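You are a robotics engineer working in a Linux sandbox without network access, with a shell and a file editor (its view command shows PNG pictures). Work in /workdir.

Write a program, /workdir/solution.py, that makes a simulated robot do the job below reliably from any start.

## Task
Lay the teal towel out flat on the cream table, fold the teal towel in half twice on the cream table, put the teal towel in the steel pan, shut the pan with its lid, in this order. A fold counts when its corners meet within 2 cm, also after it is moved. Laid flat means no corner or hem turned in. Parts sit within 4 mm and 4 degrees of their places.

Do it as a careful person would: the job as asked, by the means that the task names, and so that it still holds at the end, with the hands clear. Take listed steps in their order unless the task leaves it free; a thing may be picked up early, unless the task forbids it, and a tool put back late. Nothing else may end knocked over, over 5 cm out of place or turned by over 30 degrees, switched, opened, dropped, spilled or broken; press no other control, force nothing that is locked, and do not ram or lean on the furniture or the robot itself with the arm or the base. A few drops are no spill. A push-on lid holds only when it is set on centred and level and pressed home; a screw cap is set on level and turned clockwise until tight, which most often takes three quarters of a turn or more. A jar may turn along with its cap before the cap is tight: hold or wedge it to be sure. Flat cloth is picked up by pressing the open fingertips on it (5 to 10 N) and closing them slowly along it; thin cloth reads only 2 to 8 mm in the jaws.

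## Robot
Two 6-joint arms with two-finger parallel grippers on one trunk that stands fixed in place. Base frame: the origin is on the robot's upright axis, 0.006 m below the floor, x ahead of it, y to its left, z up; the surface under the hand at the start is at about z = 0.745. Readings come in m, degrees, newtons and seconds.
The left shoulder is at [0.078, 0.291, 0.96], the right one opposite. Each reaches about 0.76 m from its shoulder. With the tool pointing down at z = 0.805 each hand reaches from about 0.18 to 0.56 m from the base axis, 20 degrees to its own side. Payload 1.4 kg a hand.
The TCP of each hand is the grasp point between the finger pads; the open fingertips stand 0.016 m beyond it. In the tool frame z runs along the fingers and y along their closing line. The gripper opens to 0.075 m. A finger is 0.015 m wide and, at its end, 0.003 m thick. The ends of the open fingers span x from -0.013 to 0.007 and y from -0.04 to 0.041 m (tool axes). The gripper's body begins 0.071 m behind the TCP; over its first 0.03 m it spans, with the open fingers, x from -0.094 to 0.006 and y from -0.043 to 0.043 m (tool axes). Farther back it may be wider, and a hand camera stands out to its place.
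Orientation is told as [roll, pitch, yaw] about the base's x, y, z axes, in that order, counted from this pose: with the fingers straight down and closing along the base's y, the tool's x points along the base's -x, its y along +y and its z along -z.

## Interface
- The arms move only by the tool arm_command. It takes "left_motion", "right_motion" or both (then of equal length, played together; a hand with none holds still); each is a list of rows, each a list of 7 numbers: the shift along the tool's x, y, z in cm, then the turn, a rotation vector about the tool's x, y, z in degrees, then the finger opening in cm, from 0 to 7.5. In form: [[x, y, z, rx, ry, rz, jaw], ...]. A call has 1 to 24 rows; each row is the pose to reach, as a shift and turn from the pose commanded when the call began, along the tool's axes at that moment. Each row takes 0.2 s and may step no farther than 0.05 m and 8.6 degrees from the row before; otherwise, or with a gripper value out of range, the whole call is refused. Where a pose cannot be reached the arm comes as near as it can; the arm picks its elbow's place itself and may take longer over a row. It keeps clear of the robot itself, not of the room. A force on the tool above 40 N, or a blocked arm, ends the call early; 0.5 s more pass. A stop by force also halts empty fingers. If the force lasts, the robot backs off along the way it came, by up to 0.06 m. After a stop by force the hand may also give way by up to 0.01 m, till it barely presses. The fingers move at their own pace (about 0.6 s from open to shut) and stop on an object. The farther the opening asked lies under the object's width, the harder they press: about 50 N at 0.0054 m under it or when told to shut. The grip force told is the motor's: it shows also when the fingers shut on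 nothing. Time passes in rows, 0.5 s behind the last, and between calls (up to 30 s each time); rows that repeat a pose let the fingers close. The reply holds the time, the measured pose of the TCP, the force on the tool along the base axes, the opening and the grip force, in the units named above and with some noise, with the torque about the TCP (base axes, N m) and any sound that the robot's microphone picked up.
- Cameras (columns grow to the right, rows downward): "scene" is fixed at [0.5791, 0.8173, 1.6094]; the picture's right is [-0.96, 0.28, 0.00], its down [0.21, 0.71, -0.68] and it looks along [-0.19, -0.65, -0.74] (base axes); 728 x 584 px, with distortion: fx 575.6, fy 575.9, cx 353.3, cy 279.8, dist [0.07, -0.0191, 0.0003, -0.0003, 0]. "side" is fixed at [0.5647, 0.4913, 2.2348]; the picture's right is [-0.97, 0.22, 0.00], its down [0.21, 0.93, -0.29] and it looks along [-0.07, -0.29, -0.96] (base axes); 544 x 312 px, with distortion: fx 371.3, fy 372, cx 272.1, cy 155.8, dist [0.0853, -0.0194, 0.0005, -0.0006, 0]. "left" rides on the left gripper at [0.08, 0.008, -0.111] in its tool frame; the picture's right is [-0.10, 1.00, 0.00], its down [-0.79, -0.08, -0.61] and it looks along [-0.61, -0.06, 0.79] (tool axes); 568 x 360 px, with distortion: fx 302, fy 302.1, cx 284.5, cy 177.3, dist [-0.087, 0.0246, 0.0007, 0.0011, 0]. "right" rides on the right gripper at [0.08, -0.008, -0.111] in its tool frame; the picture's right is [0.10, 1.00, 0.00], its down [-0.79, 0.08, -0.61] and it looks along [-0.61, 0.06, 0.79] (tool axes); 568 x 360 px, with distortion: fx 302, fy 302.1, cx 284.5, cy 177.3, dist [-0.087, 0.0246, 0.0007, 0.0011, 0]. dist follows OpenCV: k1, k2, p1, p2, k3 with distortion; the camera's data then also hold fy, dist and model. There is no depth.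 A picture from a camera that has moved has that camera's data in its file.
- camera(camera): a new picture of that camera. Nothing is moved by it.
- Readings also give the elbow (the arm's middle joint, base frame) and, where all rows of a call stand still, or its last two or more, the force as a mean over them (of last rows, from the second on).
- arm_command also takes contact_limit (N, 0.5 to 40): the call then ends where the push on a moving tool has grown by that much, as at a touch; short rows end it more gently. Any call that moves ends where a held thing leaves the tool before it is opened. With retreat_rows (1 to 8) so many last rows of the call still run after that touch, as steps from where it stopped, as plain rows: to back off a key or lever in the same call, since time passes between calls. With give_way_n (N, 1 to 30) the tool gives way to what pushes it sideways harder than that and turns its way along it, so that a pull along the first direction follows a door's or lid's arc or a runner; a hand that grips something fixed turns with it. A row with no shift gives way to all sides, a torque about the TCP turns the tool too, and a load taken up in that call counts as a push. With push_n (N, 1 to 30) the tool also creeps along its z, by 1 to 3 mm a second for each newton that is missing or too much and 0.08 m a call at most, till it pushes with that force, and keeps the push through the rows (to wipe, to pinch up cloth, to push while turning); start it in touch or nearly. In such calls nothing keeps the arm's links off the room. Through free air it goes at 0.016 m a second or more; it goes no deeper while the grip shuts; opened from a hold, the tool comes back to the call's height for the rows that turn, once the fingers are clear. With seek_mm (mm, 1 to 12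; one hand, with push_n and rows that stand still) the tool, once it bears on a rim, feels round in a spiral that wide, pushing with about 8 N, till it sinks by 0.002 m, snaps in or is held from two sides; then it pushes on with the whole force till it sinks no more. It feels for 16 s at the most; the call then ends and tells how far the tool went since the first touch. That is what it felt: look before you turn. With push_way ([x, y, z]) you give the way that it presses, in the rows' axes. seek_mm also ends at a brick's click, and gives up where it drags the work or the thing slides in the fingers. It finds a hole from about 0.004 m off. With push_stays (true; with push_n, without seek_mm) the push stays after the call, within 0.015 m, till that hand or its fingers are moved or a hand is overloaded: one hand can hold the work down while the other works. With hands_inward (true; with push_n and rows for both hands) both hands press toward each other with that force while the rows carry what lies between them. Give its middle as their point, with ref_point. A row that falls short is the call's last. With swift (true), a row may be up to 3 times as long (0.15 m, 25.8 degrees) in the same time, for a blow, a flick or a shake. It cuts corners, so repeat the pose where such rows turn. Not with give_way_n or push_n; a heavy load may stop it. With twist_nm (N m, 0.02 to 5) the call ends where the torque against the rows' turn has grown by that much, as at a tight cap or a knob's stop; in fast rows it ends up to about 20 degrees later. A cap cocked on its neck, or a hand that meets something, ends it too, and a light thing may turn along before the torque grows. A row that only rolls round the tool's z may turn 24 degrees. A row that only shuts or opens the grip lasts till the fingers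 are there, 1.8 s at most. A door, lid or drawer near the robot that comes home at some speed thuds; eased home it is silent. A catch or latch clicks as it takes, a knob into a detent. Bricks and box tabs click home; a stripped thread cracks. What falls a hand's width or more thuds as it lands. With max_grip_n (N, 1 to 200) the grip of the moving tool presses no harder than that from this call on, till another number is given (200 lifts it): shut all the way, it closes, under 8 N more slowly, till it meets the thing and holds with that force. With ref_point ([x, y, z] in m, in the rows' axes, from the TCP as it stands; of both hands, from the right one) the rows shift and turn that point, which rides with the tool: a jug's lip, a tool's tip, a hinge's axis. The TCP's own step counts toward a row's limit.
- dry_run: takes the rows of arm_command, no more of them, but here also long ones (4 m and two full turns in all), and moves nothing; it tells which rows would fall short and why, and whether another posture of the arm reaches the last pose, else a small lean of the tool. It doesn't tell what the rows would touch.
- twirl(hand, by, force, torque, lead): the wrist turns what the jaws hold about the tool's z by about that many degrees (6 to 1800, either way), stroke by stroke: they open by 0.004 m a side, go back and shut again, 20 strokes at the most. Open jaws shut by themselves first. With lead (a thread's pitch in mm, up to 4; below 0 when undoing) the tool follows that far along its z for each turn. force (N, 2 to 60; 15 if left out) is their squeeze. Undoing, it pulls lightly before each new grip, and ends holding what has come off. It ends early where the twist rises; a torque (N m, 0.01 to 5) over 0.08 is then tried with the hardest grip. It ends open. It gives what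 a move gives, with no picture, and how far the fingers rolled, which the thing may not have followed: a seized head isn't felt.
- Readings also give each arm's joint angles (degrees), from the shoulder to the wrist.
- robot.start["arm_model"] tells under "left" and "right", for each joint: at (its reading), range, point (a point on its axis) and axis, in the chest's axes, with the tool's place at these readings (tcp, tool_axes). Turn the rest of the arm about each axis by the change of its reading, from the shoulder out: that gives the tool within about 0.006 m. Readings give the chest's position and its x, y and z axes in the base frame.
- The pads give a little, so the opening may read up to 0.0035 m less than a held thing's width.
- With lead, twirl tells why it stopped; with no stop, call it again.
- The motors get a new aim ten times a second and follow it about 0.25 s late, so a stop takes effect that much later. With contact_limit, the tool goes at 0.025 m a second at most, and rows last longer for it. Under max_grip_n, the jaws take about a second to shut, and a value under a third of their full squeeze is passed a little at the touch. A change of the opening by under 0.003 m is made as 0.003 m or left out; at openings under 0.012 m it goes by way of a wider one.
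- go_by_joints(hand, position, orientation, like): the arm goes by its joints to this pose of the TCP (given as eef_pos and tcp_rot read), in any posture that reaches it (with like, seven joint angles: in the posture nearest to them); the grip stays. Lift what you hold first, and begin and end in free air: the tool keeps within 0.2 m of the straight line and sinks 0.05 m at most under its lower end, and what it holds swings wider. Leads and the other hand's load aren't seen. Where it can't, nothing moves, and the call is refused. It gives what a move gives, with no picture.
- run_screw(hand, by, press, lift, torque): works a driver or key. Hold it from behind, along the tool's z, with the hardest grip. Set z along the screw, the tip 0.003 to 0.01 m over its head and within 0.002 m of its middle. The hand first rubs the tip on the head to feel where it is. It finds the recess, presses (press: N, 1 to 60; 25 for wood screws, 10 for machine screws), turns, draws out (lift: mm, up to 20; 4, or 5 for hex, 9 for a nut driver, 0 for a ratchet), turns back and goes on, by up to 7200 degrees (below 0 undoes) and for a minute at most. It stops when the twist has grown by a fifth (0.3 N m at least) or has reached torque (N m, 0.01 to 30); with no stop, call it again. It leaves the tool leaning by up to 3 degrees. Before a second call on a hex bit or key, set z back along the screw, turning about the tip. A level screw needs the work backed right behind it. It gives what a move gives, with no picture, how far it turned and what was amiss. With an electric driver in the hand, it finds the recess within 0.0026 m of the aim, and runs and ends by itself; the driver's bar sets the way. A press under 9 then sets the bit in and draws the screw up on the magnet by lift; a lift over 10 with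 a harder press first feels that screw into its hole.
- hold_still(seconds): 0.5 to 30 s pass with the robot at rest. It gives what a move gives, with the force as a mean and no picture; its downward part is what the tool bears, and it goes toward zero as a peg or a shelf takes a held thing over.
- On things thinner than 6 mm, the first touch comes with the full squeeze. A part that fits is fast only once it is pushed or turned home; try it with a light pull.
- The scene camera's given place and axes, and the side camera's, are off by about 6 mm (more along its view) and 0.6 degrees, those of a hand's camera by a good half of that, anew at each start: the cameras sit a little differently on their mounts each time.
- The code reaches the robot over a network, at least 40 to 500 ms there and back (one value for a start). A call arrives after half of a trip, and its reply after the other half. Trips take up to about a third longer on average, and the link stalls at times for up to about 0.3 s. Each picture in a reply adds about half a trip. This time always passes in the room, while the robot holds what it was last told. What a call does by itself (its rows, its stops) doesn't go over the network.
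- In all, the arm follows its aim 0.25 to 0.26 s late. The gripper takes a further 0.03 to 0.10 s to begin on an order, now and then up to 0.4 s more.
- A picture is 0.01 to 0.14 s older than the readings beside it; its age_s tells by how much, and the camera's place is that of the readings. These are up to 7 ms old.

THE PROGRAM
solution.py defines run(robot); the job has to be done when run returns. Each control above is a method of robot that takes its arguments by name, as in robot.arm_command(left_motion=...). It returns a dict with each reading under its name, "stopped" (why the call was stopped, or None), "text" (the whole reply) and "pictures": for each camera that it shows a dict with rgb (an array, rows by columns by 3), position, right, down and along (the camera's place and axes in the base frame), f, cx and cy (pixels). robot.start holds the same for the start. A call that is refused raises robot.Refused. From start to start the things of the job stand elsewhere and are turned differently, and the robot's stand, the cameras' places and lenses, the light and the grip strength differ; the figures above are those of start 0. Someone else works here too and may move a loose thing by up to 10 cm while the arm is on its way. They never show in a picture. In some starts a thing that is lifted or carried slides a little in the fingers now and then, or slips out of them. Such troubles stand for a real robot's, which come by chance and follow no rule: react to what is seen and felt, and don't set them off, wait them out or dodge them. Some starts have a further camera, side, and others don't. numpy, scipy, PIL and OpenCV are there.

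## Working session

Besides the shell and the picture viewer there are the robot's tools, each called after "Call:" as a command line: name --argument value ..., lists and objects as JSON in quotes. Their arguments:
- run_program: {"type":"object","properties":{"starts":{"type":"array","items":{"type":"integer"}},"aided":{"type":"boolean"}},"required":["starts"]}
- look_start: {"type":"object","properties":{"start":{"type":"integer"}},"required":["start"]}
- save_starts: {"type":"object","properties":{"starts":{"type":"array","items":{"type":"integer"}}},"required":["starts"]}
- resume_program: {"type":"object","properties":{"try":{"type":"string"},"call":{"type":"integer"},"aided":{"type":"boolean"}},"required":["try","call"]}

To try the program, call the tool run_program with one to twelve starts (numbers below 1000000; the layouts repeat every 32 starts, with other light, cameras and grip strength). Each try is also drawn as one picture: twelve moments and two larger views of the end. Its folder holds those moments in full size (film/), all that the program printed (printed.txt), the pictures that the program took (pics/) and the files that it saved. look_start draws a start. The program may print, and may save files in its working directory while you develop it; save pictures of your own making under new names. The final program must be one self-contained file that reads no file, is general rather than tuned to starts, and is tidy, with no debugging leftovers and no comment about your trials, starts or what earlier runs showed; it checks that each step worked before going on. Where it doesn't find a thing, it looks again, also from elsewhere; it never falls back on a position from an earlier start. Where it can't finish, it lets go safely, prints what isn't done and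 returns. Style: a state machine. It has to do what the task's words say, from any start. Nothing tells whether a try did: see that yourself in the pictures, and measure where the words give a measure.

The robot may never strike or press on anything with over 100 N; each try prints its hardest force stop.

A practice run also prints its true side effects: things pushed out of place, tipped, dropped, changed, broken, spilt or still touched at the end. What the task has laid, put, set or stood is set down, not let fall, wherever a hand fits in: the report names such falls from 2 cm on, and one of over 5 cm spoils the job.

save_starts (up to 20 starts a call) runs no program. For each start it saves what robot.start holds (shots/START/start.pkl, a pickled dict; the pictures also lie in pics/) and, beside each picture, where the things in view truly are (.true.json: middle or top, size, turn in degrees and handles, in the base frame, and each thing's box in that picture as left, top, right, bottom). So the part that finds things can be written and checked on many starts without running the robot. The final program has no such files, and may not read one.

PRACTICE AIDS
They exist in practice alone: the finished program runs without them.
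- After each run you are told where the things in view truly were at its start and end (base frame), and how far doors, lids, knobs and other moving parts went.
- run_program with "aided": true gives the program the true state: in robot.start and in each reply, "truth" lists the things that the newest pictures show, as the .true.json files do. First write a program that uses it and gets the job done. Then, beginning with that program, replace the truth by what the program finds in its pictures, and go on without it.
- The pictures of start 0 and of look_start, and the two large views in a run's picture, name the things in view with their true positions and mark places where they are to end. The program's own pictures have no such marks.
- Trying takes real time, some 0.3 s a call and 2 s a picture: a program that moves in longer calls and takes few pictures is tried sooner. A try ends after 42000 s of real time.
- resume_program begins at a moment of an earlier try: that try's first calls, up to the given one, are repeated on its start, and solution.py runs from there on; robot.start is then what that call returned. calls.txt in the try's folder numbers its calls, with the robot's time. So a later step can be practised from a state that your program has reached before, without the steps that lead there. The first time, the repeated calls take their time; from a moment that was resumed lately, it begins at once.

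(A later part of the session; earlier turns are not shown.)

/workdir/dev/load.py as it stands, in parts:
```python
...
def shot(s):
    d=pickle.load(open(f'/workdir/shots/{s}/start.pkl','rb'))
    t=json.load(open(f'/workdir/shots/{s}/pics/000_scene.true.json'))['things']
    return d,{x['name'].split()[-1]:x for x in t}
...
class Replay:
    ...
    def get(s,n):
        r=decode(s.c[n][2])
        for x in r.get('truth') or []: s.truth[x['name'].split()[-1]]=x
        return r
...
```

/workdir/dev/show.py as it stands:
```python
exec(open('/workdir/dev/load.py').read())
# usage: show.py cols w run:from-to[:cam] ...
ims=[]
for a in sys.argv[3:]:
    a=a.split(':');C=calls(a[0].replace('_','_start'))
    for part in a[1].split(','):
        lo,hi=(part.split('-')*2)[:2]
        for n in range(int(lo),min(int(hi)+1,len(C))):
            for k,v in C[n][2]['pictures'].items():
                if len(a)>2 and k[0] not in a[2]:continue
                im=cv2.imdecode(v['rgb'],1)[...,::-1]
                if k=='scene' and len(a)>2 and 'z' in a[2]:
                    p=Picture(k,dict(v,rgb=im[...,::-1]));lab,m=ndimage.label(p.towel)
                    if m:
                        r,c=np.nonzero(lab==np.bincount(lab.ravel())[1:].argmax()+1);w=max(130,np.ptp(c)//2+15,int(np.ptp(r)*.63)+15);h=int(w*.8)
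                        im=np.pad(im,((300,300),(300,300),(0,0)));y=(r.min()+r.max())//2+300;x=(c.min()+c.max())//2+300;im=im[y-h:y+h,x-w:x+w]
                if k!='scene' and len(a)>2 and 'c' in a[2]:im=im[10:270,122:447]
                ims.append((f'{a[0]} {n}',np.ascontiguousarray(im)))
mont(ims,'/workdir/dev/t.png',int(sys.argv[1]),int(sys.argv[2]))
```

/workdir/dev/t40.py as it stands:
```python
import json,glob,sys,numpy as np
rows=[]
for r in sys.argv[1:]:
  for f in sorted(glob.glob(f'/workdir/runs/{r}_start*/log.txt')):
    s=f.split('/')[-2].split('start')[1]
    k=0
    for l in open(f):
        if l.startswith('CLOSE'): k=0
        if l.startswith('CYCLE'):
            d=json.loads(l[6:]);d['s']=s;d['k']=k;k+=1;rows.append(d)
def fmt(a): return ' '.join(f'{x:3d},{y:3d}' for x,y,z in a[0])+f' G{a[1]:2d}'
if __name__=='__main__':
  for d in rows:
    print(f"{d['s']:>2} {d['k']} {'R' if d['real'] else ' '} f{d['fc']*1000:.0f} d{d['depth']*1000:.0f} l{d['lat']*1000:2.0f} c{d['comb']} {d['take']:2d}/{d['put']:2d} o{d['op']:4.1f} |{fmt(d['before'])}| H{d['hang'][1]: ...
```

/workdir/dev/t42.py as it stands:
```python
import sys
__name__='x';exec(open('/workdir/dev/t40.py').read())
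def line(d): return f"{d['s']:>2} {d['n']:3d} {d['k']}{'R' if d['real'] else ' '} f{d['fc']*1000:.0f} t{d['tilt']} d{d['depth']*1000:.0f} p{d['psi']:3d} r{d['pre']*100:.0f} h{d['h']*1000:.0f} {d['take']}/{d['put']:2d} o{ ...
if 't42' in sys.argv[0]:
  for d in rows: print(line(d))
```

```bash
cd /workdir; cat > dev/t43.py <<'E'
import sys
sys.argv[0]='x';exec(open('/workdir/dev/t42.py').read())
import numpy as np
def rel(d,k): return np.array(d[k][0])[:,:2]
for t in (14,28):
  for dep in (.026,.036,.046):
    R=[d for d in rows if d['tilt']==t and d['depth']==dep]
    ok=[d for d in R if d['after'][1]<60]
    D=np.array([rel(d,'after')-rel(d,'before') for d in ok])
    print(t,dep,len(ok),'/',len(R),'dL1',D[:,0].mean(0).round(),D[:,0].std(0).round(),'dL3-L2',(D[:,2]-D[:,1]).mean(0).round(),(D[:,2]-D[:,1]).std(0).round(),'dL4',D[:,3].mean(0).round(),D[:,3].std(0).round())
for d in rows:
  if d['after'][1]>60: print(d['s'],d['n'],d['ops'],'before',d['before'][0][0],'grip',d['grip'][0],d['grip'][1],'hang',d['hang'][0][0],d['hang'][0][1],'down',d['down'][0][0],'after',d['after'][0][0])
print()
for d in sorted(rows,key=lambda d:(d['tilt'],d['depth'])):
  if d['after'][1]<60 and d['k']==0: print(d['s'],d['n'],d['tilt'],d['depth'],d['fc'],d['psi'],d['ops'],(rel(d,'after')-rel(d,'before'))[[0,2,3]].tolist(),d['before'][1],d['after'][1])
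E
python3 dev/t43.py 066
```

```text
14 0.026 5 / 5 dL1 [2. 4.] [5. 5.] dL3-L2 [-3.  2.] [4. 2.] dL4 [1. 1.] [3. 2.]
14 0.036 8 / 8 dL1 [-1.  0.] [ 6. 10.] dL3-L2 [-2.  2.] [4. 3.] dL4 [2. 0.] [3. 5.]
14 0.046 10 / 11 dL1 [6. 5.] [4. 5.] dL3-L2 [-4.  2.] [5. 6.] dL4 [-0.  1.] [3. 4.]
28 0.026 7 / 9 dL1 [2. 3.] [4. 7.] dL3-L2 [ 0. -3.] [4. 7.] dL4 [-0. -4.] [3. 4.]
28 0.036 10 / 12 dL1 [-1.  2.] [3. 7.] dL3-L2 [1. 2.] [3. 6.] dL4 [ 1. -1.] [2. 6.]
28 0.046 9 / 14 dL1 [ 0. -0.] [4. 7.] dL3-L2 [-2.  2.] [3. 3.] dL4 [1. 1.] [2. 3.]
0 563 [9.2, 8.4, 8.4, 6.4] before [-3, 3, 2] grip [21, -20, -2] [27, -14, 4] hang [-2, -6, 312] [-1, -2, 321] down [34, 100, 9] after [42, 131, 9]
1 807 [12.9, 12.0, 9.7, 9.4] before [14, 10, 2] grip [23, -34, -19] [31, -12, 1] hang [34, -50, 154] [7, 3, 296] down [-17, 156, 10] after [-1, 204, 10]
1 1055 [11.3, 9.4, 7.6, 7.6] before [8, 14, 1] grip [23, -18, -4] [21, -11, 0] hang [38, -30, 162] [0, -3, 327] down [-53, 87, 17] after [-46, 136, 17]
17 517 [5.0, 4.6, 4.5, 4.5] before [-8, 8, 15] grip [-20, -36, -12] [-24, -19, 7] hang [80, 7, 55] [-10, -1, 304] down [22, 98, 2] after [10, 123, 2]
17 823 [8.5, 7.8, 7.5, 6.1] before [3, 3, 2] grip [13, -9, -1] [13, -13, 4] hang [8, 6, 294] [3, 4, 306] down [1, 63, 2] after [1, 95, 2]
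18 434 [9.5, 6.1, 6.1, 6.1] before [-20, -24, 3] grip [3, -4, -3] [14, -8, 4] hang [-25, 14, 313] [-17, 16, 324] down [7, -92, 33] after [-22, -106, 29]
2 418 [9.9, 8.0, 5.8, 5.8] before [18, 14, 2] grip [26, -16, -10] [22, -8, 5] hang [84, -13, 67] [5, 5, 314] down [-7, 64, 3] after [-19, 86, 4]
24 704 [12.5, 7.5, 6.4, 6.1] before [10, 2, 3] grip [25, -17, 3] [21, -11, 14] hang [52, 28, 88] [2, 1, 333] down [-16, 179, 9] after [-3, 192, 9]
3 575 [8.0, 7.2, 7.2, 7.2] before [4, 2, 1] grip [27, -37, -16] [31, -10, 5] hang [53, -54, 93] [6, 4, 313] down [-55, 70, 5] after [-51, 113, 5]
3 899 [12.0, 11.6, 9.3, 9.1] before [-6, 6, 1] grip [12, -11, -11] [21, -7, -3] hang [45, 37, 100] [-4, 1, 301] down [16, 129, 18] after [8, 173, 18]

0 318 14 0.026 0.026 12 [10.4, 8.8, 8.8, 8.8] [[-4, 14], [-1, 0], [0, -3]] 19 25
1 789 14 0.026 0.032 32 [17.7, 15.2, 14.5, 14.5] [[11, 3], [-5, 2], [-2, 2]] 21 33
0 777 14 0.036 0.02 22 [10.4, 8.8, 8.8, 8.4] [[-3, 11], [-1, 0], [4, -2]] 18 19
18 255 14 0.036 0.02 22 [12.7, 12.6, 12.4, 12.2] [[-5, -1], [0, 2], [8, -5]] 36 45
3 309 14 0.036 0.026 32 [12.5, 11.4, 10.8, 10.1] [[-2, 21], [2, -2], [2, -10]] 15 28
7 861 14 0.036 0.026 22 [18.8, 17.6, 16.8, 16.4] [[11, -1], [-2, 4], [0, 6]] 19 30
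1 490 14 0.046 0.032 32 [16.8, 15.2, 12.2, 12.0] [[2, 5], [-3, 1], [-5, -2]] 18 18
2 398 14 0.046 0.026 32 [16.6, 16.3, 14.7, 14.4] [[12, 6], [-4, -1], [-2, 2]] 18 33
24 661 14 0.046 0.026 22 [14.2, 13.3, 13.0, 12.5] [[6, 2], [-2, 1], [-5, 0]] 13 16
22 253 28 0.026 0.02 32 [10.2, 8.3, 7.9, 7.9] [[2, 15], [3, -3], [3, 1]] 14 22
22 544 28 0.026 0.02 22 [11.2, 7.9, 7.3, 7.3] [[7, 8], [-1, 1], [1, -2]] 18 12
26 835 28 0.026 0.02 12 [16.8, 7.7, 7.5, 6.4] [[0, -1], [-3, 0], [-4, -10]] 24 23
1 262 28 0.036 0.032 22 [10.6, 9.2, 8.7, 8.7] [[-2, 13], [2, 2], [0, -1]] 17 17
18 766 28 0.036 0.026 32 [10.5, 8.5, 8.4, 8.4] [[-3, 13], [2, 0], [-1, -1]] 26 23
2 758 28 0.036 0.02 22 [8.6, 8.0, 7.7, 7.4] [[-3, 1], [0, 2], [2, 1]] 23 23
24 253 28 0.036 0.032 32 [9.9, 9.0, 8.1, 8.1] [[0, 7], [0, 1], [3, 5]] 14 20
26 328 28 0.036 0.026 32 [17.2, 8.7, 8.5, 8.6] [[-4, -10], [1, -7], [1, -16]] 32 21
26 601 28 0.036 0.026 32 [9.9, 7.5, 7.4, 7.5] [[5, 1], [-2, 3], [1, -1]] 30 26
3 534 28 0.036 0.026 12 [9.1, 8.4, 8.2, 7.4] [[-2, -2], [-1, 2], [3, -2]] 17 14
3 858 28 0.036 0.026 12 [12.7, 8.6, 8.4, 8.2] [[-5, -3], [4, 5], [2, 2]] 18 17
1 1011 28 0.046 0.02 32 [10.8, 7.6, 7.6, 7.6] [[7, -3], [-3, 3], [4, 1]] 22 23
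17 496 28 0.046 0.026 12 [6.9, 6.3, 6.0, 5.0] [[1, 11], [3, -2], [0, -3]] 32 25
7 363 28 0.046 0.02 22 [8.8, 8.1, 8.0, 7.8] [[4, 12], [-1, 0], [1, -2]] 25 19
```

```bash
cd /workdir; python3 dev/show.py 4 420 066_0:297,544,758:rc 066_1:244,469,770:rc 066_17:475,803:rc 066_22:235,526:rc 066_24:234:rc 066_26:583:rc
```

```text
(no output)
```

View /workdir/dev/t.png

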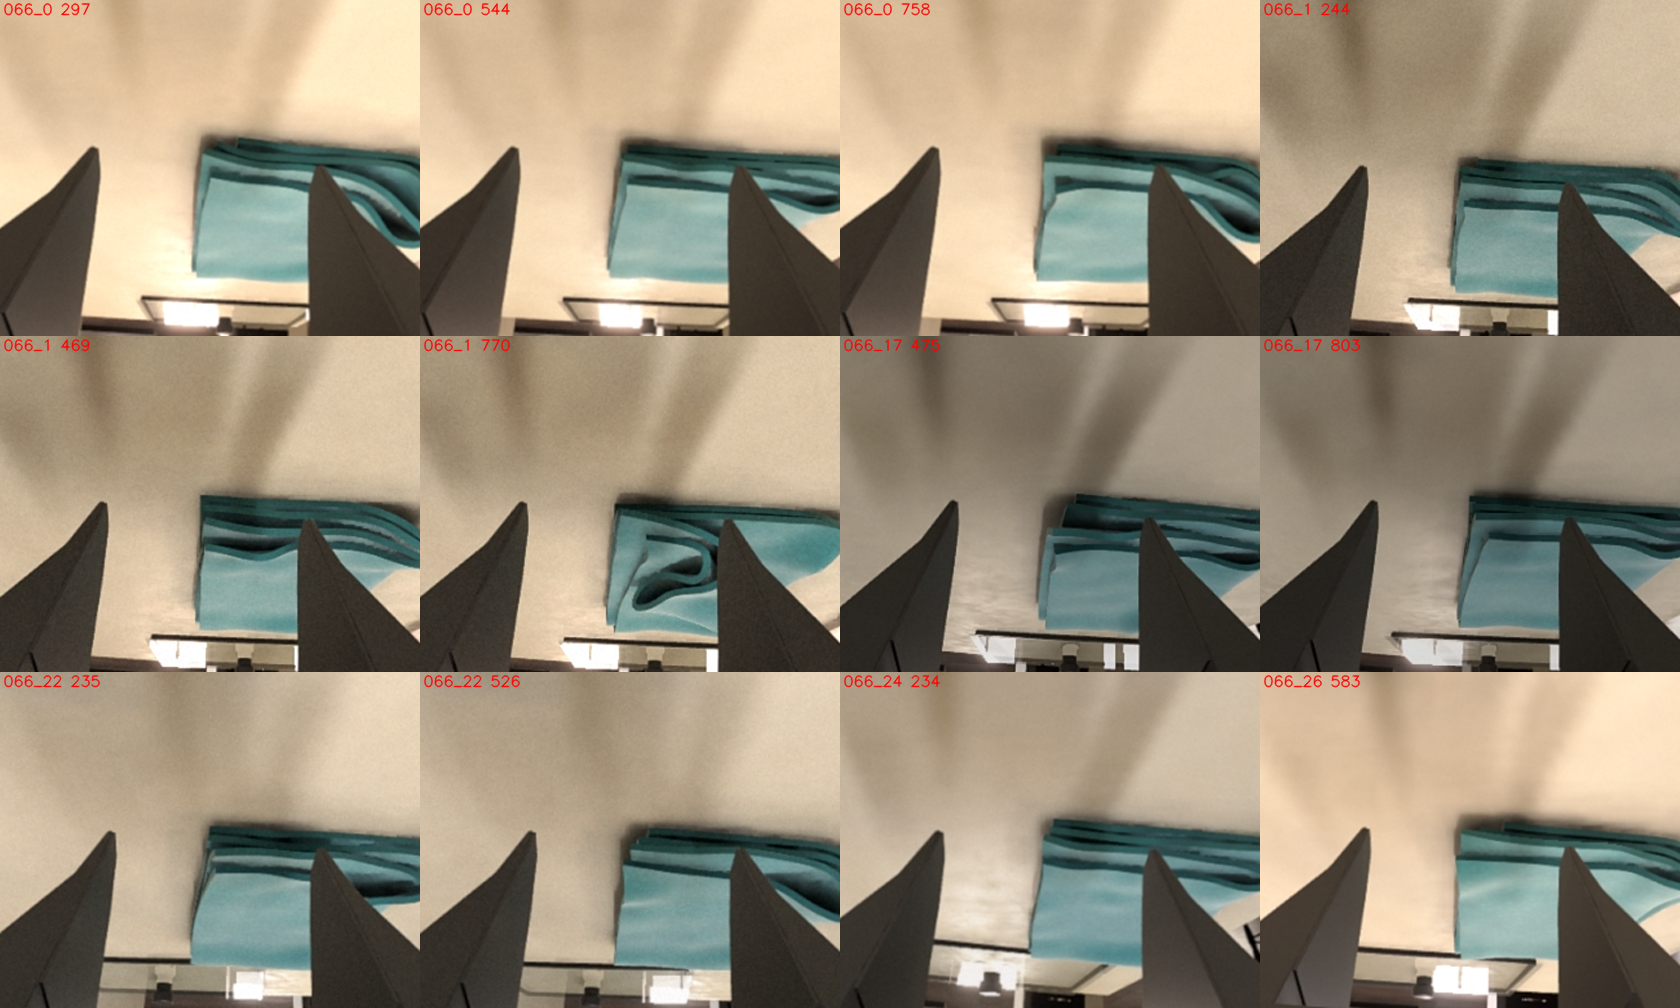

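```bash
cd /workdir; ls -t dev/*.py | head -30; for f in exp_p exp_v exp_u; do echo "## $f"; cat dev/$f.py; done; grep -n "DECK\b\|MAST\b\|POSTURE_LOW\|POSTURE_HIGH\|HAND_BALLS" src/10_geometry.py; for r in runs/04[7-9]_* runs/05[0-35-9]_* runs/06[0-5]_*; do echo $r $(ls $r | tr '\n' ' ' | cut -c1-0) $(grep -h "^X=" $r/solution.py 2>/dev/null| cut -c1-150) ; done
```

```text
dev/t43.py
dev/exp_b3.py
dev/var.py
dev/t42.py
dev/exp_v.py
dev/exp_u.py
dev/exp_t.py
dev/exp_p.py
dev/t41.py
dev/exp_b2.py
dev/snap.py
dev/t40.py
dev/t37.py
dev/exp_b.py
dev/exp_e.py
dev/t36.py
dev/t35.py
dev/t34.py
dev/t33.py
dev/t32.py
dev/t31.py
dev/exp_s.py
dev/t30.py
dev/exp_l.py
dev/t26.py
dev/job.py
dev/t25.py
dev/t24.py
dev/t23.py
dev/t22.py
## exp_p
def tr(tag,out,org):
    b=JOB.body;z=JOB.scene.table_z;c=(true_corners()-UP*z)[JOB.order];p=b.pose('right');f=p.to_base(TIP)+p.axes[:,1]*np.sign(p.axes[:2,1]@out)*b.opening('right')/2-UP*z
    g=lambda v:'%3d,%3d,%3d'%tuple(mm([(v[:2]-org)@leftward(out),-(v[:2]-org)@out,v[2]]))
    print(f"~{ROBOT.n:3d} {tag:8s} o{b.opening('right')*1000:4.1f} F {g(f)} |",' '.join(g(v) for v in c),'G',mm(length(c[:,None,:2]-c[:,:2]).max()))
def begin(self):
    global b,H,z,out,ang
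    b,H,z=self.body,self.hands,self.scene.table_z;out=-self.shape.along;ang=bearing(out);self.order=np.argsort(self.z4)
    b.travel({'left':rest_posture('left',30*DEG)})
def find_edge(self,fc,corner):
    g=EndGrip('right',0,fc);inward=-leftward(out)
    o=H.hover('right',tip_pose(at_height(corner+inward*fc,z),g.axes(ang,0)),.02)
    corner=o.corner(out-inward,corner);return g,corner,o.edge(out,corner+inward*fc)
def FP(g,edge,inside,h,tilt,jaw): return finger_pose(at_height(edge-out*inside,z+h),g.axes(ang,tilt),out,jaw),jaw
def touch(g,edge,inside,tilt,jaw,force):
    p,_=FP(g,edge,inside,0,tilt,jaw);push={'push_n':force,'push_way':(-p.axes[2]).tolist(),'max_grip_n':40}
    b.go_to('right',p.shifted(UP*.04),jaw);b.sink('right',p,jaw,(.025,.016,.008,0.));b.play({'right':[(None,jaw)]*4},**push);return push
MAX_T=2500;STOP_AT=('recover','fetch_lid','inspect')
## exp_v
def lay_steps(centre,angle,X):
    way=heading(angle);d=unit(way*.111+leftward(way)*.074);a=bearing(d);E=X.get('end',20);S=X.get('s0',-.13)
    return [(centre+d*s,h,a,t) for s,h,t in ((-.05,.32,0),(S,.245,0),(S+.055,.185,0),(.035,.095,E/2),(.1,X.get('h',.035),E))]
def plan_lay(self,pan,X):
    best=None
    for lean,E,q in itertools.product(range(-20,41,5),(20,10,30,0,40),(1,-1)):
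        g=EndGrip('right',lean*DEG,0);sq=bearing(pan.p-SHOULDER['right'])-np.pi/2-34*DEG;a=sq+wrap(pan.yaw+q*np.pi/2-sq)
        cost=abs(lean)+.7*abs(E-20)+abs(a-sq);steps=lay_steps(pan.p[:2],a,dict(X,end=E));xy,h,aa,t=steps[-1]
        if (best is None or cost<best[0]) and self.hands.fits('right',tip_pose(at_height(xy,self.scene.table_z+h),g.axes(aa,t)),.04):
            with suppress(StepFailed):
                [self.body.reaching_pose('right',at_height(xy,self.scene.table_z+h),g.axes(aa,t)) for xy,h,aa,t in steps];best=(cost,g,steps,a)
    if best is None: raise StepFailed('no way')
    return best[1:]
def carry_corner(self,X,corner,out,g2,steps,tr=lambda *a:0):
    b,H,z=self.body,self.hands,self.scene.table_z
    ang=bearing(out)+X['phi']*DEG;u=heading(ang);T=X.get('tilt',28);D=X.get('depth',.032)
    FP=lambda g,edge,inside,jaw:(finger_pose(at_height(edge-u*inside,z),g.axes(ang,T),u,jaw),jaw)
    g=next((g for g in [EndGrip('right',l*DEG,0) for l in (0,5,-5,10,-10,15,20)] if all(H.fits('right',FP(g,corner,i,j)[0],.075) for i,j in ((-.012,.075),(D,0)))),None)
    if g is None: raise StepFailed('no grip')
    o=H.hover('right',tip_pose(at_height(corner-u*.01,z),g.axes(ang,0)),.012)
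    corner=o.corner(out+leftward(out),corner);edge=o.edge(u,corner-leftward(u)*X['fc'])
    p,q=FP(g,edge,-.012,.075)[0],FP(g,edge,D,0)[0];tr('before',u,edge)
    push={'push_n':X.get('force',6),'push_way':(-p.axes[2]).tolist(),'max_grip_n':X.get('sq',40)}
    b.go_to('right',p.shifted(UP*.04),.075);b.sink('right',p,.075,(.025,.016,.008,0.));b.play({'right':[(None,.075)]*4},**push);tr('touch',u,edge)
    st=b.aimed_pose('right');push['push_n']=X.get('firm',22)
    b.play({'right':[(st.shifted(s*(q.p-p.p)),(1-s)*.075) for s in np.arange(1,9)/8]},**push);tr('shut',u,edge)
    H.ease_off('right',q.p[2]+.025)
    tr('up',u,edge);start=b.tip('right')[:2];ang=steps[0][2]+wrap(ang-steps[0][2])
    H.carry_end(g,[(start,.025,ang,T),(start-.02*u,.12,ang,22),(start-.02*u,.3,ang,12),steps[0]],.5);b.look('right');w=heading(steps[0][2]);tr('hang',w,b.tip('right')[:2])
    H.carry_end(g2,steps,.5);b.look('right');tr('down',w,steps[-1][0])
    pose=b.aimed_pose('right')
    b.move({'right':[(pose.shifted(at_height(a*w,up)),j) for a,up,j in ((0,0,.04),(.012,0,.04),(.024,.012,.04),(.03,.06,.04))]},.25)
    H.carry({'right':[b.tip('right')+UP*.04]});b.look('right');tr('after',w,steps[-1][0])
def _stow(self):
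    begin(self);pan=self.scene.find('pan');g2,steps,a=plan_lay(self,pan,X);print('lean',g2.lean/DEG,steps[-1])
    carry_corner(self,X,self.shape.corners[1,-1],out,g2,steps,tr)
    return State.CHECK_PAN
Job.stow=_stow
## exp_u
def _stow(self):
    begin(self);corner=self.shape.corners[1,-1];home=corner+[.03,-.04]
    for rep in range(X.get('n',1)):
        fc=X['fc'];g,corner,edge=find_edge(self,fc,corner);T=X.get('tilt',28);D=X.get('depth',.032);left=leftward(out)
        push=touch(g,edge,-.012,T,.075,X.get('force',6))
        if not rep: tr('touch',out,edge)
        b.play({'right':[FP(g,edge,-.012+(D+.012)*s,0,T,.075*(1-s)) for s in np.arange(1,9)/8]},**push);b.look('right');tr('shut',out,edge)
        H.ease_off('right',z+.04)
        start=b.tip('right')[:2];edge=home-left*fc;spot=edge-out*.03;over=(spot-.12*out,.28,ang,0)
        H.carry_end(g,[(start,.025,ang,T),(start-.01*out,.12,ang,22),(start,.27,ang,12),over],.5);b.look('right');tr('hang',out,b.tip('right')[:2])
        g=EndGrip('right',X.get('lean',0)*DEG,fc);h=X['h'];E=X.get('end',20);lat=X.get('lat',.02)
        H.carry_end(g,[over,(spot-out*.195+left*lat,.2,ang,0),(spot-out*.135+left*lat,.15,ang,0),(spot-out*.055+left*lat,.08,ang,E/2),(spot,h,ang,E)],.5);b.look('right');tr('down',out,edge)
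        pose=b.aimed_pose('right')
        b.move({'right':[(pose.shifted(at_height(a*out,u)),j) for a,u,j in X.get('rel',((0,0,.04),(.012,0,.04),(.03,0,.04),(.04,.06,.04)))]},X.get('speed',.25))
        H.carry({'right':[b.tip('right')+UP*.02]});b.look('right');tr('after',out,edge);corner=home
    return State.INSPECT
Job.stow=_stow
120:POSTURE_LOW = np.array([-140, -60, 33, -88, -80, -118]) * DEG
121:POSTURE_HIGH = np.array([140, 110, 168, 88, 80, 118]) * DEG
123:HAND_BALLS = np.array([
131:DECK = np.array([[-0.08, -0.452, 0.80], [0.162, 0.452, 0.88]])
132:MAST = np.array([[-0.03, -0.03, 0.88], [0.03, 0.03, 1.45]])
176:    return min(np.min(posture - POSTURE_LOW), np.min(POSTURE_HIGH - posture))
183:    centres = np.vstack([pose.to_base(HAND_BALLS[:, :3]), joints[0] + share * (joints[1] - joints[0]),
185:    return np.column_stack([centres, np.r_[HAND_BALLS[:, 3], np.full(13, 0.046)]])
runs/047_start21
runs/048_start29
runs/049_start11
runs/050_start11 X=dict(fc=.056,lat=.025)
runs/051_start11 X=dict(fc=.056,lean=15)
runs/052_start11 X=dict(fc=.056,depth=.045)
runs/053_start11 X=dict()
runs/055_start11
runs/056_start11
runs/057_start11
runs/058_start11 X=dict(fc=.03,inset=.022,jaw=.06)
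runs/059_start11 X=dict(fc=.03,inset=.018,jaw=.06,lt=-40,over=.02)
runs/060_start11 X=dict(fc=.03,inset=.022,jaw=.06,lt=-40,over=.02,force=15)
runs/061_start11 X=dict(fc=.02,h=.035,lean=15,n=3)
runs/062_start11 X=dict(phi=30,fc=0,depth=.04)
runs/063_start11 X=dict(phi=30,fc=0,depth=.04)
runs/064_start11 X=dict(phi=0,fc=.018,depth=.036)
runs/065_start11cut: invalid decreasing range
Try 'cut --help' for more information.
cut: invalid decreasing range
Try 'cut --help' for more information.
cut: invalid decreasing range
Try 'cut --help' for more information.
cut: invalid decreasing range
Try 'cut --help' for more information.
cut: invalid decreasing range
Try 'cut --help' for more information.
cut: invalid decreasing range
Try 'cut --help' for more information.
cut: invalid decreasing range
Try 'cut --help' for more information.
cut: invalid decreasing range
Try 'cut --help' for more information.
cut: invalid decreasing range
Try 'cut --help' for more information.
cut: invalid decreasing range
Try 'cut --help' for more information.
cut: invalid decreasing range
Try 'cut --help' for more information.
cut: invalid decreasing range
Try 'cut --help' for more information.
cut: invalid decreasing range
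Try 'cut --help' for more information.
cut: invalid decreasing range
Try 'cut --help' for more information.
cut: invalid decreasing range
Try 'cut --help' for more information.
cut: invalid decreasing range
Try 'cut --help' for more information.
cut: invalid decreasing range
Try 'cut --help' for more information.
cut: invalid decreasing range
Try 'cut --help' for more information.
```

```bash
cd /workdir; sed -n 95,198p src/10_geometry.py; cat src/32_table.py; python3 - <<'E'
exec(open('/workdir/dev/load.py').read())
for s in range(32):
    d,t=shot(s);T=t['table'];P=t['pan'];L=t['lid']
    print(s,'table',np.round(T.get('top') or T['centre'],2)[:2],round(T['yaw']),'pan',np.round(P['centre'],2)[:2],round(P['yaw']),'lid',np.round(L['centre'],2)[:2])
E
```

```text
    return np.vstack([np.linspace(a, b, count + 1)[1:] for a, b in zip(points, points[1:])])


def border(centre, angle, half):
    """Points all round a rectangle."""
    return refined(rectangle(centre, angle, half)[[0, 1, 2, 3, 0]], 10)


def outside(place, half, points):
    """How far points lie outside a rectangle, seen from above; below zero if inside."""
    beyond = np.abs(place.from_base(at_height(points, place.p[2]))[..., :2]) - half
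    return length(np.maximum(beyond, 0)) + np.minimum(beyond.max(axis=-1), 0)


# ---------------------------------------------------------------- the robot's build

SHOULDER = {hand: np.array([0.06, 0.30 * SIDE[hand], 0.96]) for hand in HANDS}
SHOULDER_LINK, UPPER_ARM, WRIST_LINK = 0.02, 0.264, 0.074
FOREARM, FOREARM_BEND = np.hypot(0.245, 0.06), np.arctan2(0.06, 0.245)
WRIST_TO_TCP = np.array([0.044, 0.0, 0.1664])
FINGERTIP = 0.016
TIP = np.array([-0.003, 0.0, FINGERTIP])
JAW_OPEN = 0.075
TOOL_DOWN = np.diag([-1.0, 1.0, -1.0])
# A posture: swing of the arm, shoulder, elbow, wrist pitch, wrist sway, roll.
POSTURE_LOW = np.array([-140, -60, 33, -88, -80, -118]) * DEG
POSTURE_HIGH = np.array([140, 110, 168, 88, 80, 118]) * DEG
# Balls (x, y, z, radius) that fill the hand, in the tool's axes.
HAND_BALLS = np.array([
    [-0.006, 0, -0.005, 0.016], [-0.018, 0, -0.035, 0.028], [-0.025, 0, -0.075, 0.036],
    [-0.063, 0, -0.080, 0.036], [-0.044, 0.045, -0.078, 0.028], [-0.044, -0.045, -0.078, 0.028],
    [-0.044, 0, -0.120, 0.036], [-0.044, 0, -0.166, 0.042], [0.005, 0, -0.125, 0.016],
    [0.040, 0, -0.120, 0.016], [0.082, 0, -0.115, 0.026]])
FINGER = np.array([[0.009, -0.003, 0.018], [0.009, 0.006, 0.018], [-0.015, -0.003, 0.018], [-0.075, -0.003, -0.06],
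                   [-0.004, -0.003, -0.072], [-0.004, 0.029, -0.072], [-0.004, 0.033, -0.055], [-0.075, 0.033, -0.06]])
PALM = np.array([[-0.094, -0.065, -0.101], [0.002, 0.065, -0.059]])
DECK = np.array([[-0.08, -0.452, 0.80], [0.162, 0.452, 0.88]])
MAST = np.array([[-0.03, -0.03, 0.88], [0.03, 0.03, 1.45]])


def forward(hand, posture):
    """Pose of the TCP and the places of the arm's joints."""
    swing, shoulder, elbow, wrist, sway, roll = posture
    out = np.array([np.cos(swing), np.sin(swing), 0.0])
    side = np.array([-out[1], out[0], 0.0])

    def dipped(angle):
        return np.cos(angle) * out - np.sin(angle) * UP

    fore = shoulder + elbow - np.pi / 2
    link, x = dipped(fore + wrist), dipped(fore + wrist + np.pi / 2)
    joints = np.cumsum([SHOULDER[hand] + SHOULDER_LINK * out, UPPER_ARM * dipped(shoulder - np.pi / 2),
                        FOREARM * dipped(fore - FOREARM_BEND), WRIST_LINK * link, -0.07 * x], axis=0)
    z = np.cos(sway) * link + np.sin(sway) * side
    y = np.cos(sway) * side - np.sin(sway) * link
    axes = np.array([np.cos(roll) * x + np.sin(roll) * y, np.cos(roll) * y - np.sin(roll) * x, z]).T
    return Pose(joints[3] + axes @ WRIST_TO_TCP, axes), joints


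def posture_for(hand, pose):
    """The elbow-up posture for a pose; beyond reach, the stretched one."""
    x, z = pose.axes[:, 0], pose.axes[:, 2]
    wrist = pose.p - pose.axes @ WRIST_TO_TCP - SHOULDER[hand]
    swing = np.arctan2(wrist[1], wrist[0])
    out = np.array([np.cos(swing), np.sin(swing), 0.0])
    side = np.array([-out[1], out[0], 0.0])
    pitch, sway = np.arctan2(-z[2], z @ out), np.arcsin(np.clip(z @ side, -1, 1))
    ahead = wrist @ out - SHOULDER_LINK - WRIST_LINK * np.cos(pitch)
    above = wrist[2] + WRIST_LINK * np.sin(pitch)
    span = np.hypot(ahead, above)
    rise = np.arctan2(above, ahead) + np.arccos(
        min(1.0, (UPPER_ARM ** 2 + span ** 2 - FOREARM ** 2) / (2 * UPPER_ARM * span)))
    fore = FOREARM_BEND - np.arctan2(above - UPPER_ARM * np.sin(rise), ahead - UPPER_ARM * np.cos(rise))
    link = np.cos(pitch) * out - np.sin(pitch) * UP
    roll = np.arctan2(x @ (np.cos(sway) * side - np.sin(sway) * link),
                      x @ (-np.sin(pitch) * out - np.cos(pitch) * UP))
    return np.array([swing, np.pi / 2 - rise, fore + rise, pitch - fore, sway, roll])


def slack(posture):
    """Angle left to the nearest end of a joint."""
    return min(np.min(posture - POSTURE_LOW), np.min(POSTURE_HIGH - posture))


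def arm_balls(hand, posture):
    """Balls (x, y, z, radius) that fill the arm; those of the hand come first."""
    pose, joints = forward(hand, posture)
    share = np.linspace(0, 1, 6)[:, None]
    centres = np.vstack([pose.to_base(HAND_BALLS[:, :3]), joints[0] + share * (joints[1] - joints[0]),
                         joints[1] + 0.055 * UP * (1 - share) + share * (joints[2] - joints[1]), joints[4]])
    return np.column_stack([centres, np.r_[HAND_BALLS[:, 3], np.full(13, 0.046)]])


def ball_gap(first, second):
    return np.min(length(first[:, None, :3] - second[None, :, :3]) - first[:, None, 3] - second[None, :, 3])


def box_gap(centres, radii, box):
    return np.min(length(centres - np.clip(centres, *box)) - radii)


def box_corners(box, count=2):
    """The corners of a box, or a finer grid in it."""
    return np.array(list(itertools.product(*np.linspace(*box, count).T)))


# ---------------------------------------------------------------- finding the table and a place to work

TOWEL_HALF = np.array([0.15, 0.225])


def table_votes(picture, points, places):
    """For each point: 1 if the picture shows the table's colour there, -1 if another, 0 if it can't tell."""
    covered = cv2.dilate(picture.hidden | picture.towel, disc(4))
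    pixels = picture.project(points)
    for name, place in places.items():
        corners = place.to_base(np.vstack([box_corners(box) for box in SOLIDS[name]]))
        if picture.camera.from_base(corners)[:, 2].min() > 0.05:
            cv2.fillConvexPoly(covered, cv2.convexHull(picture.project(corners).astype(np.int32)), 1)
    seen = sample(covered, pixels, 1.0) == 0
    beside = seen & (np.min([outside(place, OUTER_HALF, points) for place in places.values()], axis=0) < 0.06)
    if beside.sum() < 20:
        return np.zeros(seen.shape)
    colour = np.log(sample(picture.smooth, pixels) + 4)
    colour -= np.median(colour[beside], axis=0)
    return seen * np.where((colour.mean(axis=-1) > -0.7) & (np.ptp(colour, axis=-1) < 0.12), 1.0, -1.0)


def find_table(pictures, places):
    """The rectangle that covers most of the table's colour; far off, where a wall may look alike, it counts little."""
    z = places["lid"].p[2]
    grid = plan_grid((0.4, 0), 0, 1.0, 0.0125)
    votes = np.clip(sum(table_votes(picture, at_height(grid, z), places) for picture in pictures), -2, 2)
    votes[(votes < 0) & np.all(np.abs(grid) < DECK[1, :2] + 0.03, axis=-1)] = 0
    middle = (places["lid"].p + places["pan"].p) / 2
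    behind = (grid - middle[:2]) @ leftward(unit(places["pan"].p - middle)) > 0.1
    cells, weights = grid[votes != 0], (votes * np.where(behind & (votes > 0), 0.02, 1))[votes != 0]
    cell, best = 0.005, (-np.inf, None)
    for angle in bearing(places["lid"].p - middle) + np.arange(-140, -40) * DEG:
        frame = level_pose(middle, z, angle)
        counts, steps, _ = np.histogram2d(*frame.from_base(at_height(cells, z))[:, :2].T,
                                          np.arange(-1.2, 1.2, cell), weights=weights)
        _, top, _, (column, row) = cv2.minMaxLoc(cv2.blur(counts, (2 * TABLE_HALF[::-1] / cell).round().astype(int).tolist()))
        if top > best[0]:
            best = (top, level_pose(frame.to_base([steps[row], steps[column], 0]), z, angle))
    return best[1]


def choose_site(table, pan):
    """Where to spread the towel (x across it, y along it): in easy reach, clear of the pan, with room for the lid."""
    centres = plan_grid((0.45, 0.05), 0, 0.3, 0.01)[:, 24:42].reshape(-1, 2)
    best = (np.inf, None)
    for yaw in np.arange(-40, 41, 5) * DEG:
        rim = centres[:, None] + np.vstack([border((0, 0), yaw, TOWEL_HALF), border((0, 0), yaw, TOWEL_HALF / 2)[::4]])
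        to_pan, to_edge = outside(pan, OUTER_HALF, rim).min(axis=1), -outside(table, TABLE_HALF, rim).max(axis=1)
        to_lid = TABLE_HALF[1] - 2 * OUTER_HALF[0] - table.from_base(at_height(rim, 0))[..., 1].max(axis=1)
        lacks = [(10, 0.03 - to_pan), (1, 0.06 - to_pan), (10, 0.015 - to_edge), (2, 0.04 - to_edge),
                 (4, 0.03 - to_lid), (0.7, 0.08 - to_lid), (5, 0.265 - rim[..., 0].min(axis=1)),
                 (0.3, centres[:, 0] - 0.42), (0.3, np.abs(centres[:, 1] - 0.02))]
        for hand in HANDS:
            hem = centres + SIDE[hand] * TOWEL_HALF[1] * leftward(heading(yaw))
            lacks.append((2, length(hem - SHOULDER[hand][:2]) - 0.43))
        cost = sum(weight * np.maximum(lack, 0) for weight, lack in lacks) + 0.2 * abs(yaw)
        if cost.min() < best[0]:
            best = (cost.min(), level_pose(centres[cost.argmin()], table.p[2], yaw))
    return best[1]
0 table [0.55 0.08] -91 pan [ 0.51 -0.26] 117 lid [0.46 0.4 ]
1 table [0.47 0.02] -96 pan [ 0.44 -0.31] -156 lid [0.51 0.39]
2 table [0.48 0.04] -87 pan [ 0.32 -0.29] -176 lid [0.39 0.48]
3 table [0.47 0.07] -84 pan [ 0.46 -0.23] -96 lid [0.3  0.41]
4 table [0.52 0.02] -92 pan [ 0.42 -0.31] 27 lid [0.38 0.39]
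5 table [ 0.49 -0.07] -100 pan [ 0.37 -0.38] -84 lid [0.56 0.26]
6 table [0.54 0.12] -87 pan [ 0.46 -0.33] 12 lid [0.5  0.56]
7 table [ 0.48 -0.13] -104 pan [ 0.42 -0.47] 159 lid [0.44 0.25]
8 table [0.52 0.01] -84 pan [ 0.53 -0.3 ] 1 lid [0.54 0.35]
9 table [ 0.39 -0.29] -138 pan [ 0.1  -0.55] -156 lid [0.61 0.03]
10 table [0.62 0.06] -96 pan [ 0.45 -0.37] -48 lid [0.64 0.42]
11 table [ 0.47 -0.14] -99 pan [ 0.41 -0.47] 40 lid [0.48 0.2 ]
12 table [0.51 0.02] -89 pan [ 0.5  -0.32] -63 lid [0.41 0.37]
13 table [ 0.46 -0.19] -103 pan [ 0.39 -0.52] 102 lid [0.47 0.18]
14 table [0.64 0.02] -87 pan [ 0.67 -0.33] 59 lid [0.56 0.36]
15 table [ 0.46 -0.04] -95 pan [ 0.45 -0.36] -63 lid [0.38 0.32]
16 table [ 0.5  -0.02] -89 pan [ 0.38 -0.34] 87 lid [0.5  0.43]
17 table [ 0.48 -0.01] -99 pan [ 0.42 -0.36] -43 lid [0.58 0.36]
18 table [ 0.5  -0.19] -102 pan [ 0.41 -0.55] -73 lid [0.46 0.16]
19 table [0.61 0.06] -92 pan [ 0.54 -0.32] -108 lid [0.52 0.43]
20 table [0.48 0.08] -76 pan [ 0.57 -0.22] -179 lid [0.32 0.41]
21 table [0.6  0.02] -93 pan [ 0.55 -0.38] 118 lid [0.53 0.38]
22 table [ 0.53 -0.04] -84 pan [ 0.55 -0.37] 149 lid [0.56 0.26]
23 table [ 0.47 -0.05] -90 pan [ 0.37 -0.42] -87 lid [0.46 0.36]
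24 table [ 0.54 -0.1 ] -96 pan [ 0.54 -0.41] 85 lid [0.54 0.24]
25 table [0.47 0.34] -76 pan [ 0.47 -0.05] -113 lid [0.35 0.72]
26 table [ 0.53 -0.07] -89 pan [ 0.5  -0.49] 124 lid [0.53 0.4 ]
27 table [0.62 0.02] -99 pan [ 0.42 -0.38] 180 lid [0.6  0.46]
28 table [ 0.54 -0.09] -77 pan [ 0.46 -0.46] -168 lid [0.4  0.23]
29 table [0.61 0.1 ] -80 pan [ 0.57 -0.27] -167 lid [0.42 0.42]
30 table [0.49 0.01] -82 pan [ 0.51 -0.4 ] 2 lid [0.4 0.4]
31 table [ 0.49 -0.04] -93 pan [ 0.44 -0.39] 159 lid [0.5  0.32]
```

```bash
cd /workdir; cat dev/exp_t.py; for r in 058 059 060; do grep "^~" runs/${r}_start11/log.txt | cut -c1-130; echo; done; python3 dev/show.py 6 280 058_11:1-60:rc 060_11:1-60:rc
```

```text
def _stow(self):
    begin(self);g,corner,edge=find_edge(self,X['fc'],self.shape.corners[1,-1]);I,J=X['inset'],X['jaw'];T=X.get('tilt',0)
    push=touch(g,edge,I,T,J,X.get('force',8));tr('touch',out,edge)
    s0=X.get('slide',.5)
    b.play({'right':[FP(g,edge,I+s0*J*s,0,T,J*(1-s)) for s in np.arange(1,5)/8]},**push);tr('half',out,edge)
    b.play({'right':[FP(g,edge,I+s0*J*s,0,T,J*(1-s)) for s in np.arange(5,9)/8]},**push);b.look('right');tr('shut',out,edge)
    H.ease_off('right',z+.045);0
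    start=b.tip('right')[:2];edge=edge+[.03,-.04];spot=edge-out*(I+J);over=(spot-.08*out,.24,ang,0)
    H.carry_end(g,[(start,.03,ang,T),(start-.01*out,.12,ang,0),over],.5);b.look('right');tr('hang',out,b.tip('right')[:2])
    L=.222-I-J+.02;ov=X.get('over',.012);lt=X.get('lt',0)
    low=(spot+out*ov,.05,ang,lt)
    H.carry_end(g,[over,(spot-out*(L-.03),L+.015,ang,0),(spot-out*(L-.03)*.65,.85*L,ang,0),(spot-out*(L-.03)*.2,.55*L,ang,lt/2),low],.5);b.look('right');tr('low',out,edge)
    m=(spot+out*ov*.4,.028,ang,lt);H.carry_end(g,[low,m],.2);b.look('right');tr('mid',out,edge)
    m2=(spot,.014,ang,lt);H.carry_end(g,[m,m2],.2);b.look('right');tr('mid2',out,edge)
    b.play({'right':[FP(g,edge,I+J,.008,T,0)]},.2);b.look('right');tr('down',out,edge)
    push['push_n']=X.get('f2',4)
    b.play({'right':[(None,0)]*4},**push);tr('pressed',out,edge)
    b.play({'right':[FP(g,edge,I+J*(1-s),.008,T,max(J*s,.012)) for s in np.arange(1,5)/8]},**push);tr('half',out,edge)
    b.play({'right':[FP(g,edge,I+J*(1-s),.008,T,J*s) for s in np.arange(5,9)/8]+[FP(g,edge,I-.012,.008,T,J)]},**push);b.look('right');tr('open',out,edge)
    b.aim['right']=Pose(at_height(b.aim['right'].p,b.read_pose('right').p[2]-.015),b.aim['right'].axes)
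    b.move({'right':[FP(g,edge,I,.1,0,.075)]},.4);b.look('right');tr('after',out,edge)
    return State.INSPECT
Job.stow=_stow
~ 11 touch    o58.9 F   2, 26, 13 |  20,  3,  1  33,  6,  7  31,  3, 12  23, 15, 16 G 14
~ 13 half     o30.1 F   3, 42, 13 |  21, 14,  1  34, 17,  6  32, 13, 12  22, 25, 18 G 16
~ 15 shut     o13.7 F   7, 57, 14 |  27, 27,  1  39, 30,  5  38, 26, 10  27, 39, 18 G 17
~ 19 up       o13.5 F   7, 57, 23 |  28, 30,  1  40, 33,  4  39, 27,  9  29, 40, 17 G 16
~ 21 hang     o12.5 F   1, -6,224 |  35,  5,184  42,-13,192  42,-16,198  26,-16,214 G 23
~ 23 low      o11.5 F   3, 76, 50 |  27, 73,  2  37, 65,  7  39, 63, 14  26, 69, 35 G 16
~ 25 down     o11.3 F   2, 79, 23 |  41, 82,  2  35, 49,  2  37, 48,  8  26, 63, 19 G 34
~ 26 pressed  o11.3 F   2, 79, 22 |  41, 82,  2  35, 49,  3  37, 48,  8  26, 63, 19 G 34
~ 28 half     o29.7 F   6, 65, 16 |  37, 84,  2  37, 50,  3  38, 42,  6  27, 52, 13 G 42
~ 30 open     o59.6 F   7, 36, 12 |  37, 87,  2  38, 37,  2  36, 30,  6  28, 35, 12 G 57
~ 32 after    o72.7 F   0, 24, 89 |  39, 89,  2  29, 31,  2  27, 25,  6  21, 31, 12 G 65

~ 10 touch    o58.9 F   1, 22, 13 |  20,  8,  1  33, 10,  7  31,  7, 12  22, 18, 15 G 14
~ 11 half     o29.7 F   2, 36, 18 |  20, 13,  1  32, 14,  6  31,  9, 12  22, 28, 19 G 21
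~ 13 shut     o 5.3 F   3, 52, 14 |  20, 12,  2  32, 14,  6  31,  9, 11  22, 35, 16 G 28
~ 17 hang     o 4.4 F   0, -2,224 | -10,-115,  2   3,-113,  5   3,-118, 13  21, -3,211 G 117
~ 19 low      o 4.3 F   5, 67, 58 | -13, 39,  2   0, 40,  5  -1, 36, 10  22, 55, 48 G 39
~ 21 mid      o 4.3 F  -1, 68, 30 | -12, 40,  1   0, 43,  2  -1, 39,  8  15, 54, 24 G 31
~ 23 mid2     o 4.6 F   1, 72, 22 | -12, 41,  1   0, 45,  1   0, 40,  7  16, 56, 19 G 32
~ 25 down     o 4.5 F   3, 74, 18 | -12, 42,  1  -1, 46,  1  -1, 41,  7  18, 59,  9 G 35
~ 26 pressed  o 4.5 F   3, 76, 15 | -12, 42,  1  -1, 46,  1  -1, 42,  7  18, 59,  8 G 35
~ 27 half     o29.7 F   6, 63, 10 | -15, 41,  1  -5, 45,  0  -2, 40,  5  15, 46,  2 G 31
~ 29 open     o60.4 F   6, 27,  6 | -24, 28,  2 -12, 32,  1 -13, 26,  3  11, 21,  2 G 36
~ 31 after    o72.5 F  -1, 24, 91 | -29, 24,  2 -16, 27,  2 -17, 21,  7  16, 20,  2 G 45

~ 10 touch    o58.9 F   1, 26, 12 |  20,  4,  1  33,  7,  7  31,  4, 12  23, 16, 15 G 14
~ 11 half     o30.7 F   3, 43, 11 |  21, 16,  1  34, 18,  5  32, 14, 11  21, 25, 18 G 16
~ 13 shut     o15.4 F   8, 57, 12 |  27, 28,  1  39, 30,  4  38, 26,  9  26, 40, 19 G 18
~ 18 hang     o14.2 F   1, -6,216 |  32,  0,173  41, -9,181  40,-16,188  25,-18,204 G 20
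~ 20 low      o12.0 F   4, 68, 61 |  43, 74, 11  46, 56, 20  40, 39, 42  26, 53, 55 G 35
~ 22 mid      o11.9 F   0, 63, 36 |  42, 69,  2  32, 35,  7  32, 28, 26  22, 45, 36 G 42
~ 24 mid2     o11.9 F   1, 67, 33 |  42, 72,  2  33, 37,  7  33, 31, 24  22, 47, 35 G 42
~ 26 down     o11.0 F  12, 83, 22 |  36, 91,  1  28, 54,  2  40, 52,  6  33, 64, 26 G 39
~ 27 pressed  o10.9 F  12, 84, 22 |  36, 91,  1  28, 54,  2  40, 52,  5  33, 64, 25 G 39
~ 28 half     o29.8 F  12, 77, 15 |  34, 94,  1  25, 51,  1  42, 49,  2  33, 60, 18 G 46
~ 30 open     o59.7 F  11, 51, 11 |  35, 81,  2  19, 27,  1  37, 23,  4  27, 36, 14 G 58
~ 32 after    o72.5 F  -2, 33, 83 |  32, 61,  3   4,  9,  2  21,  4,  3  20, 19, 20 G 59
```

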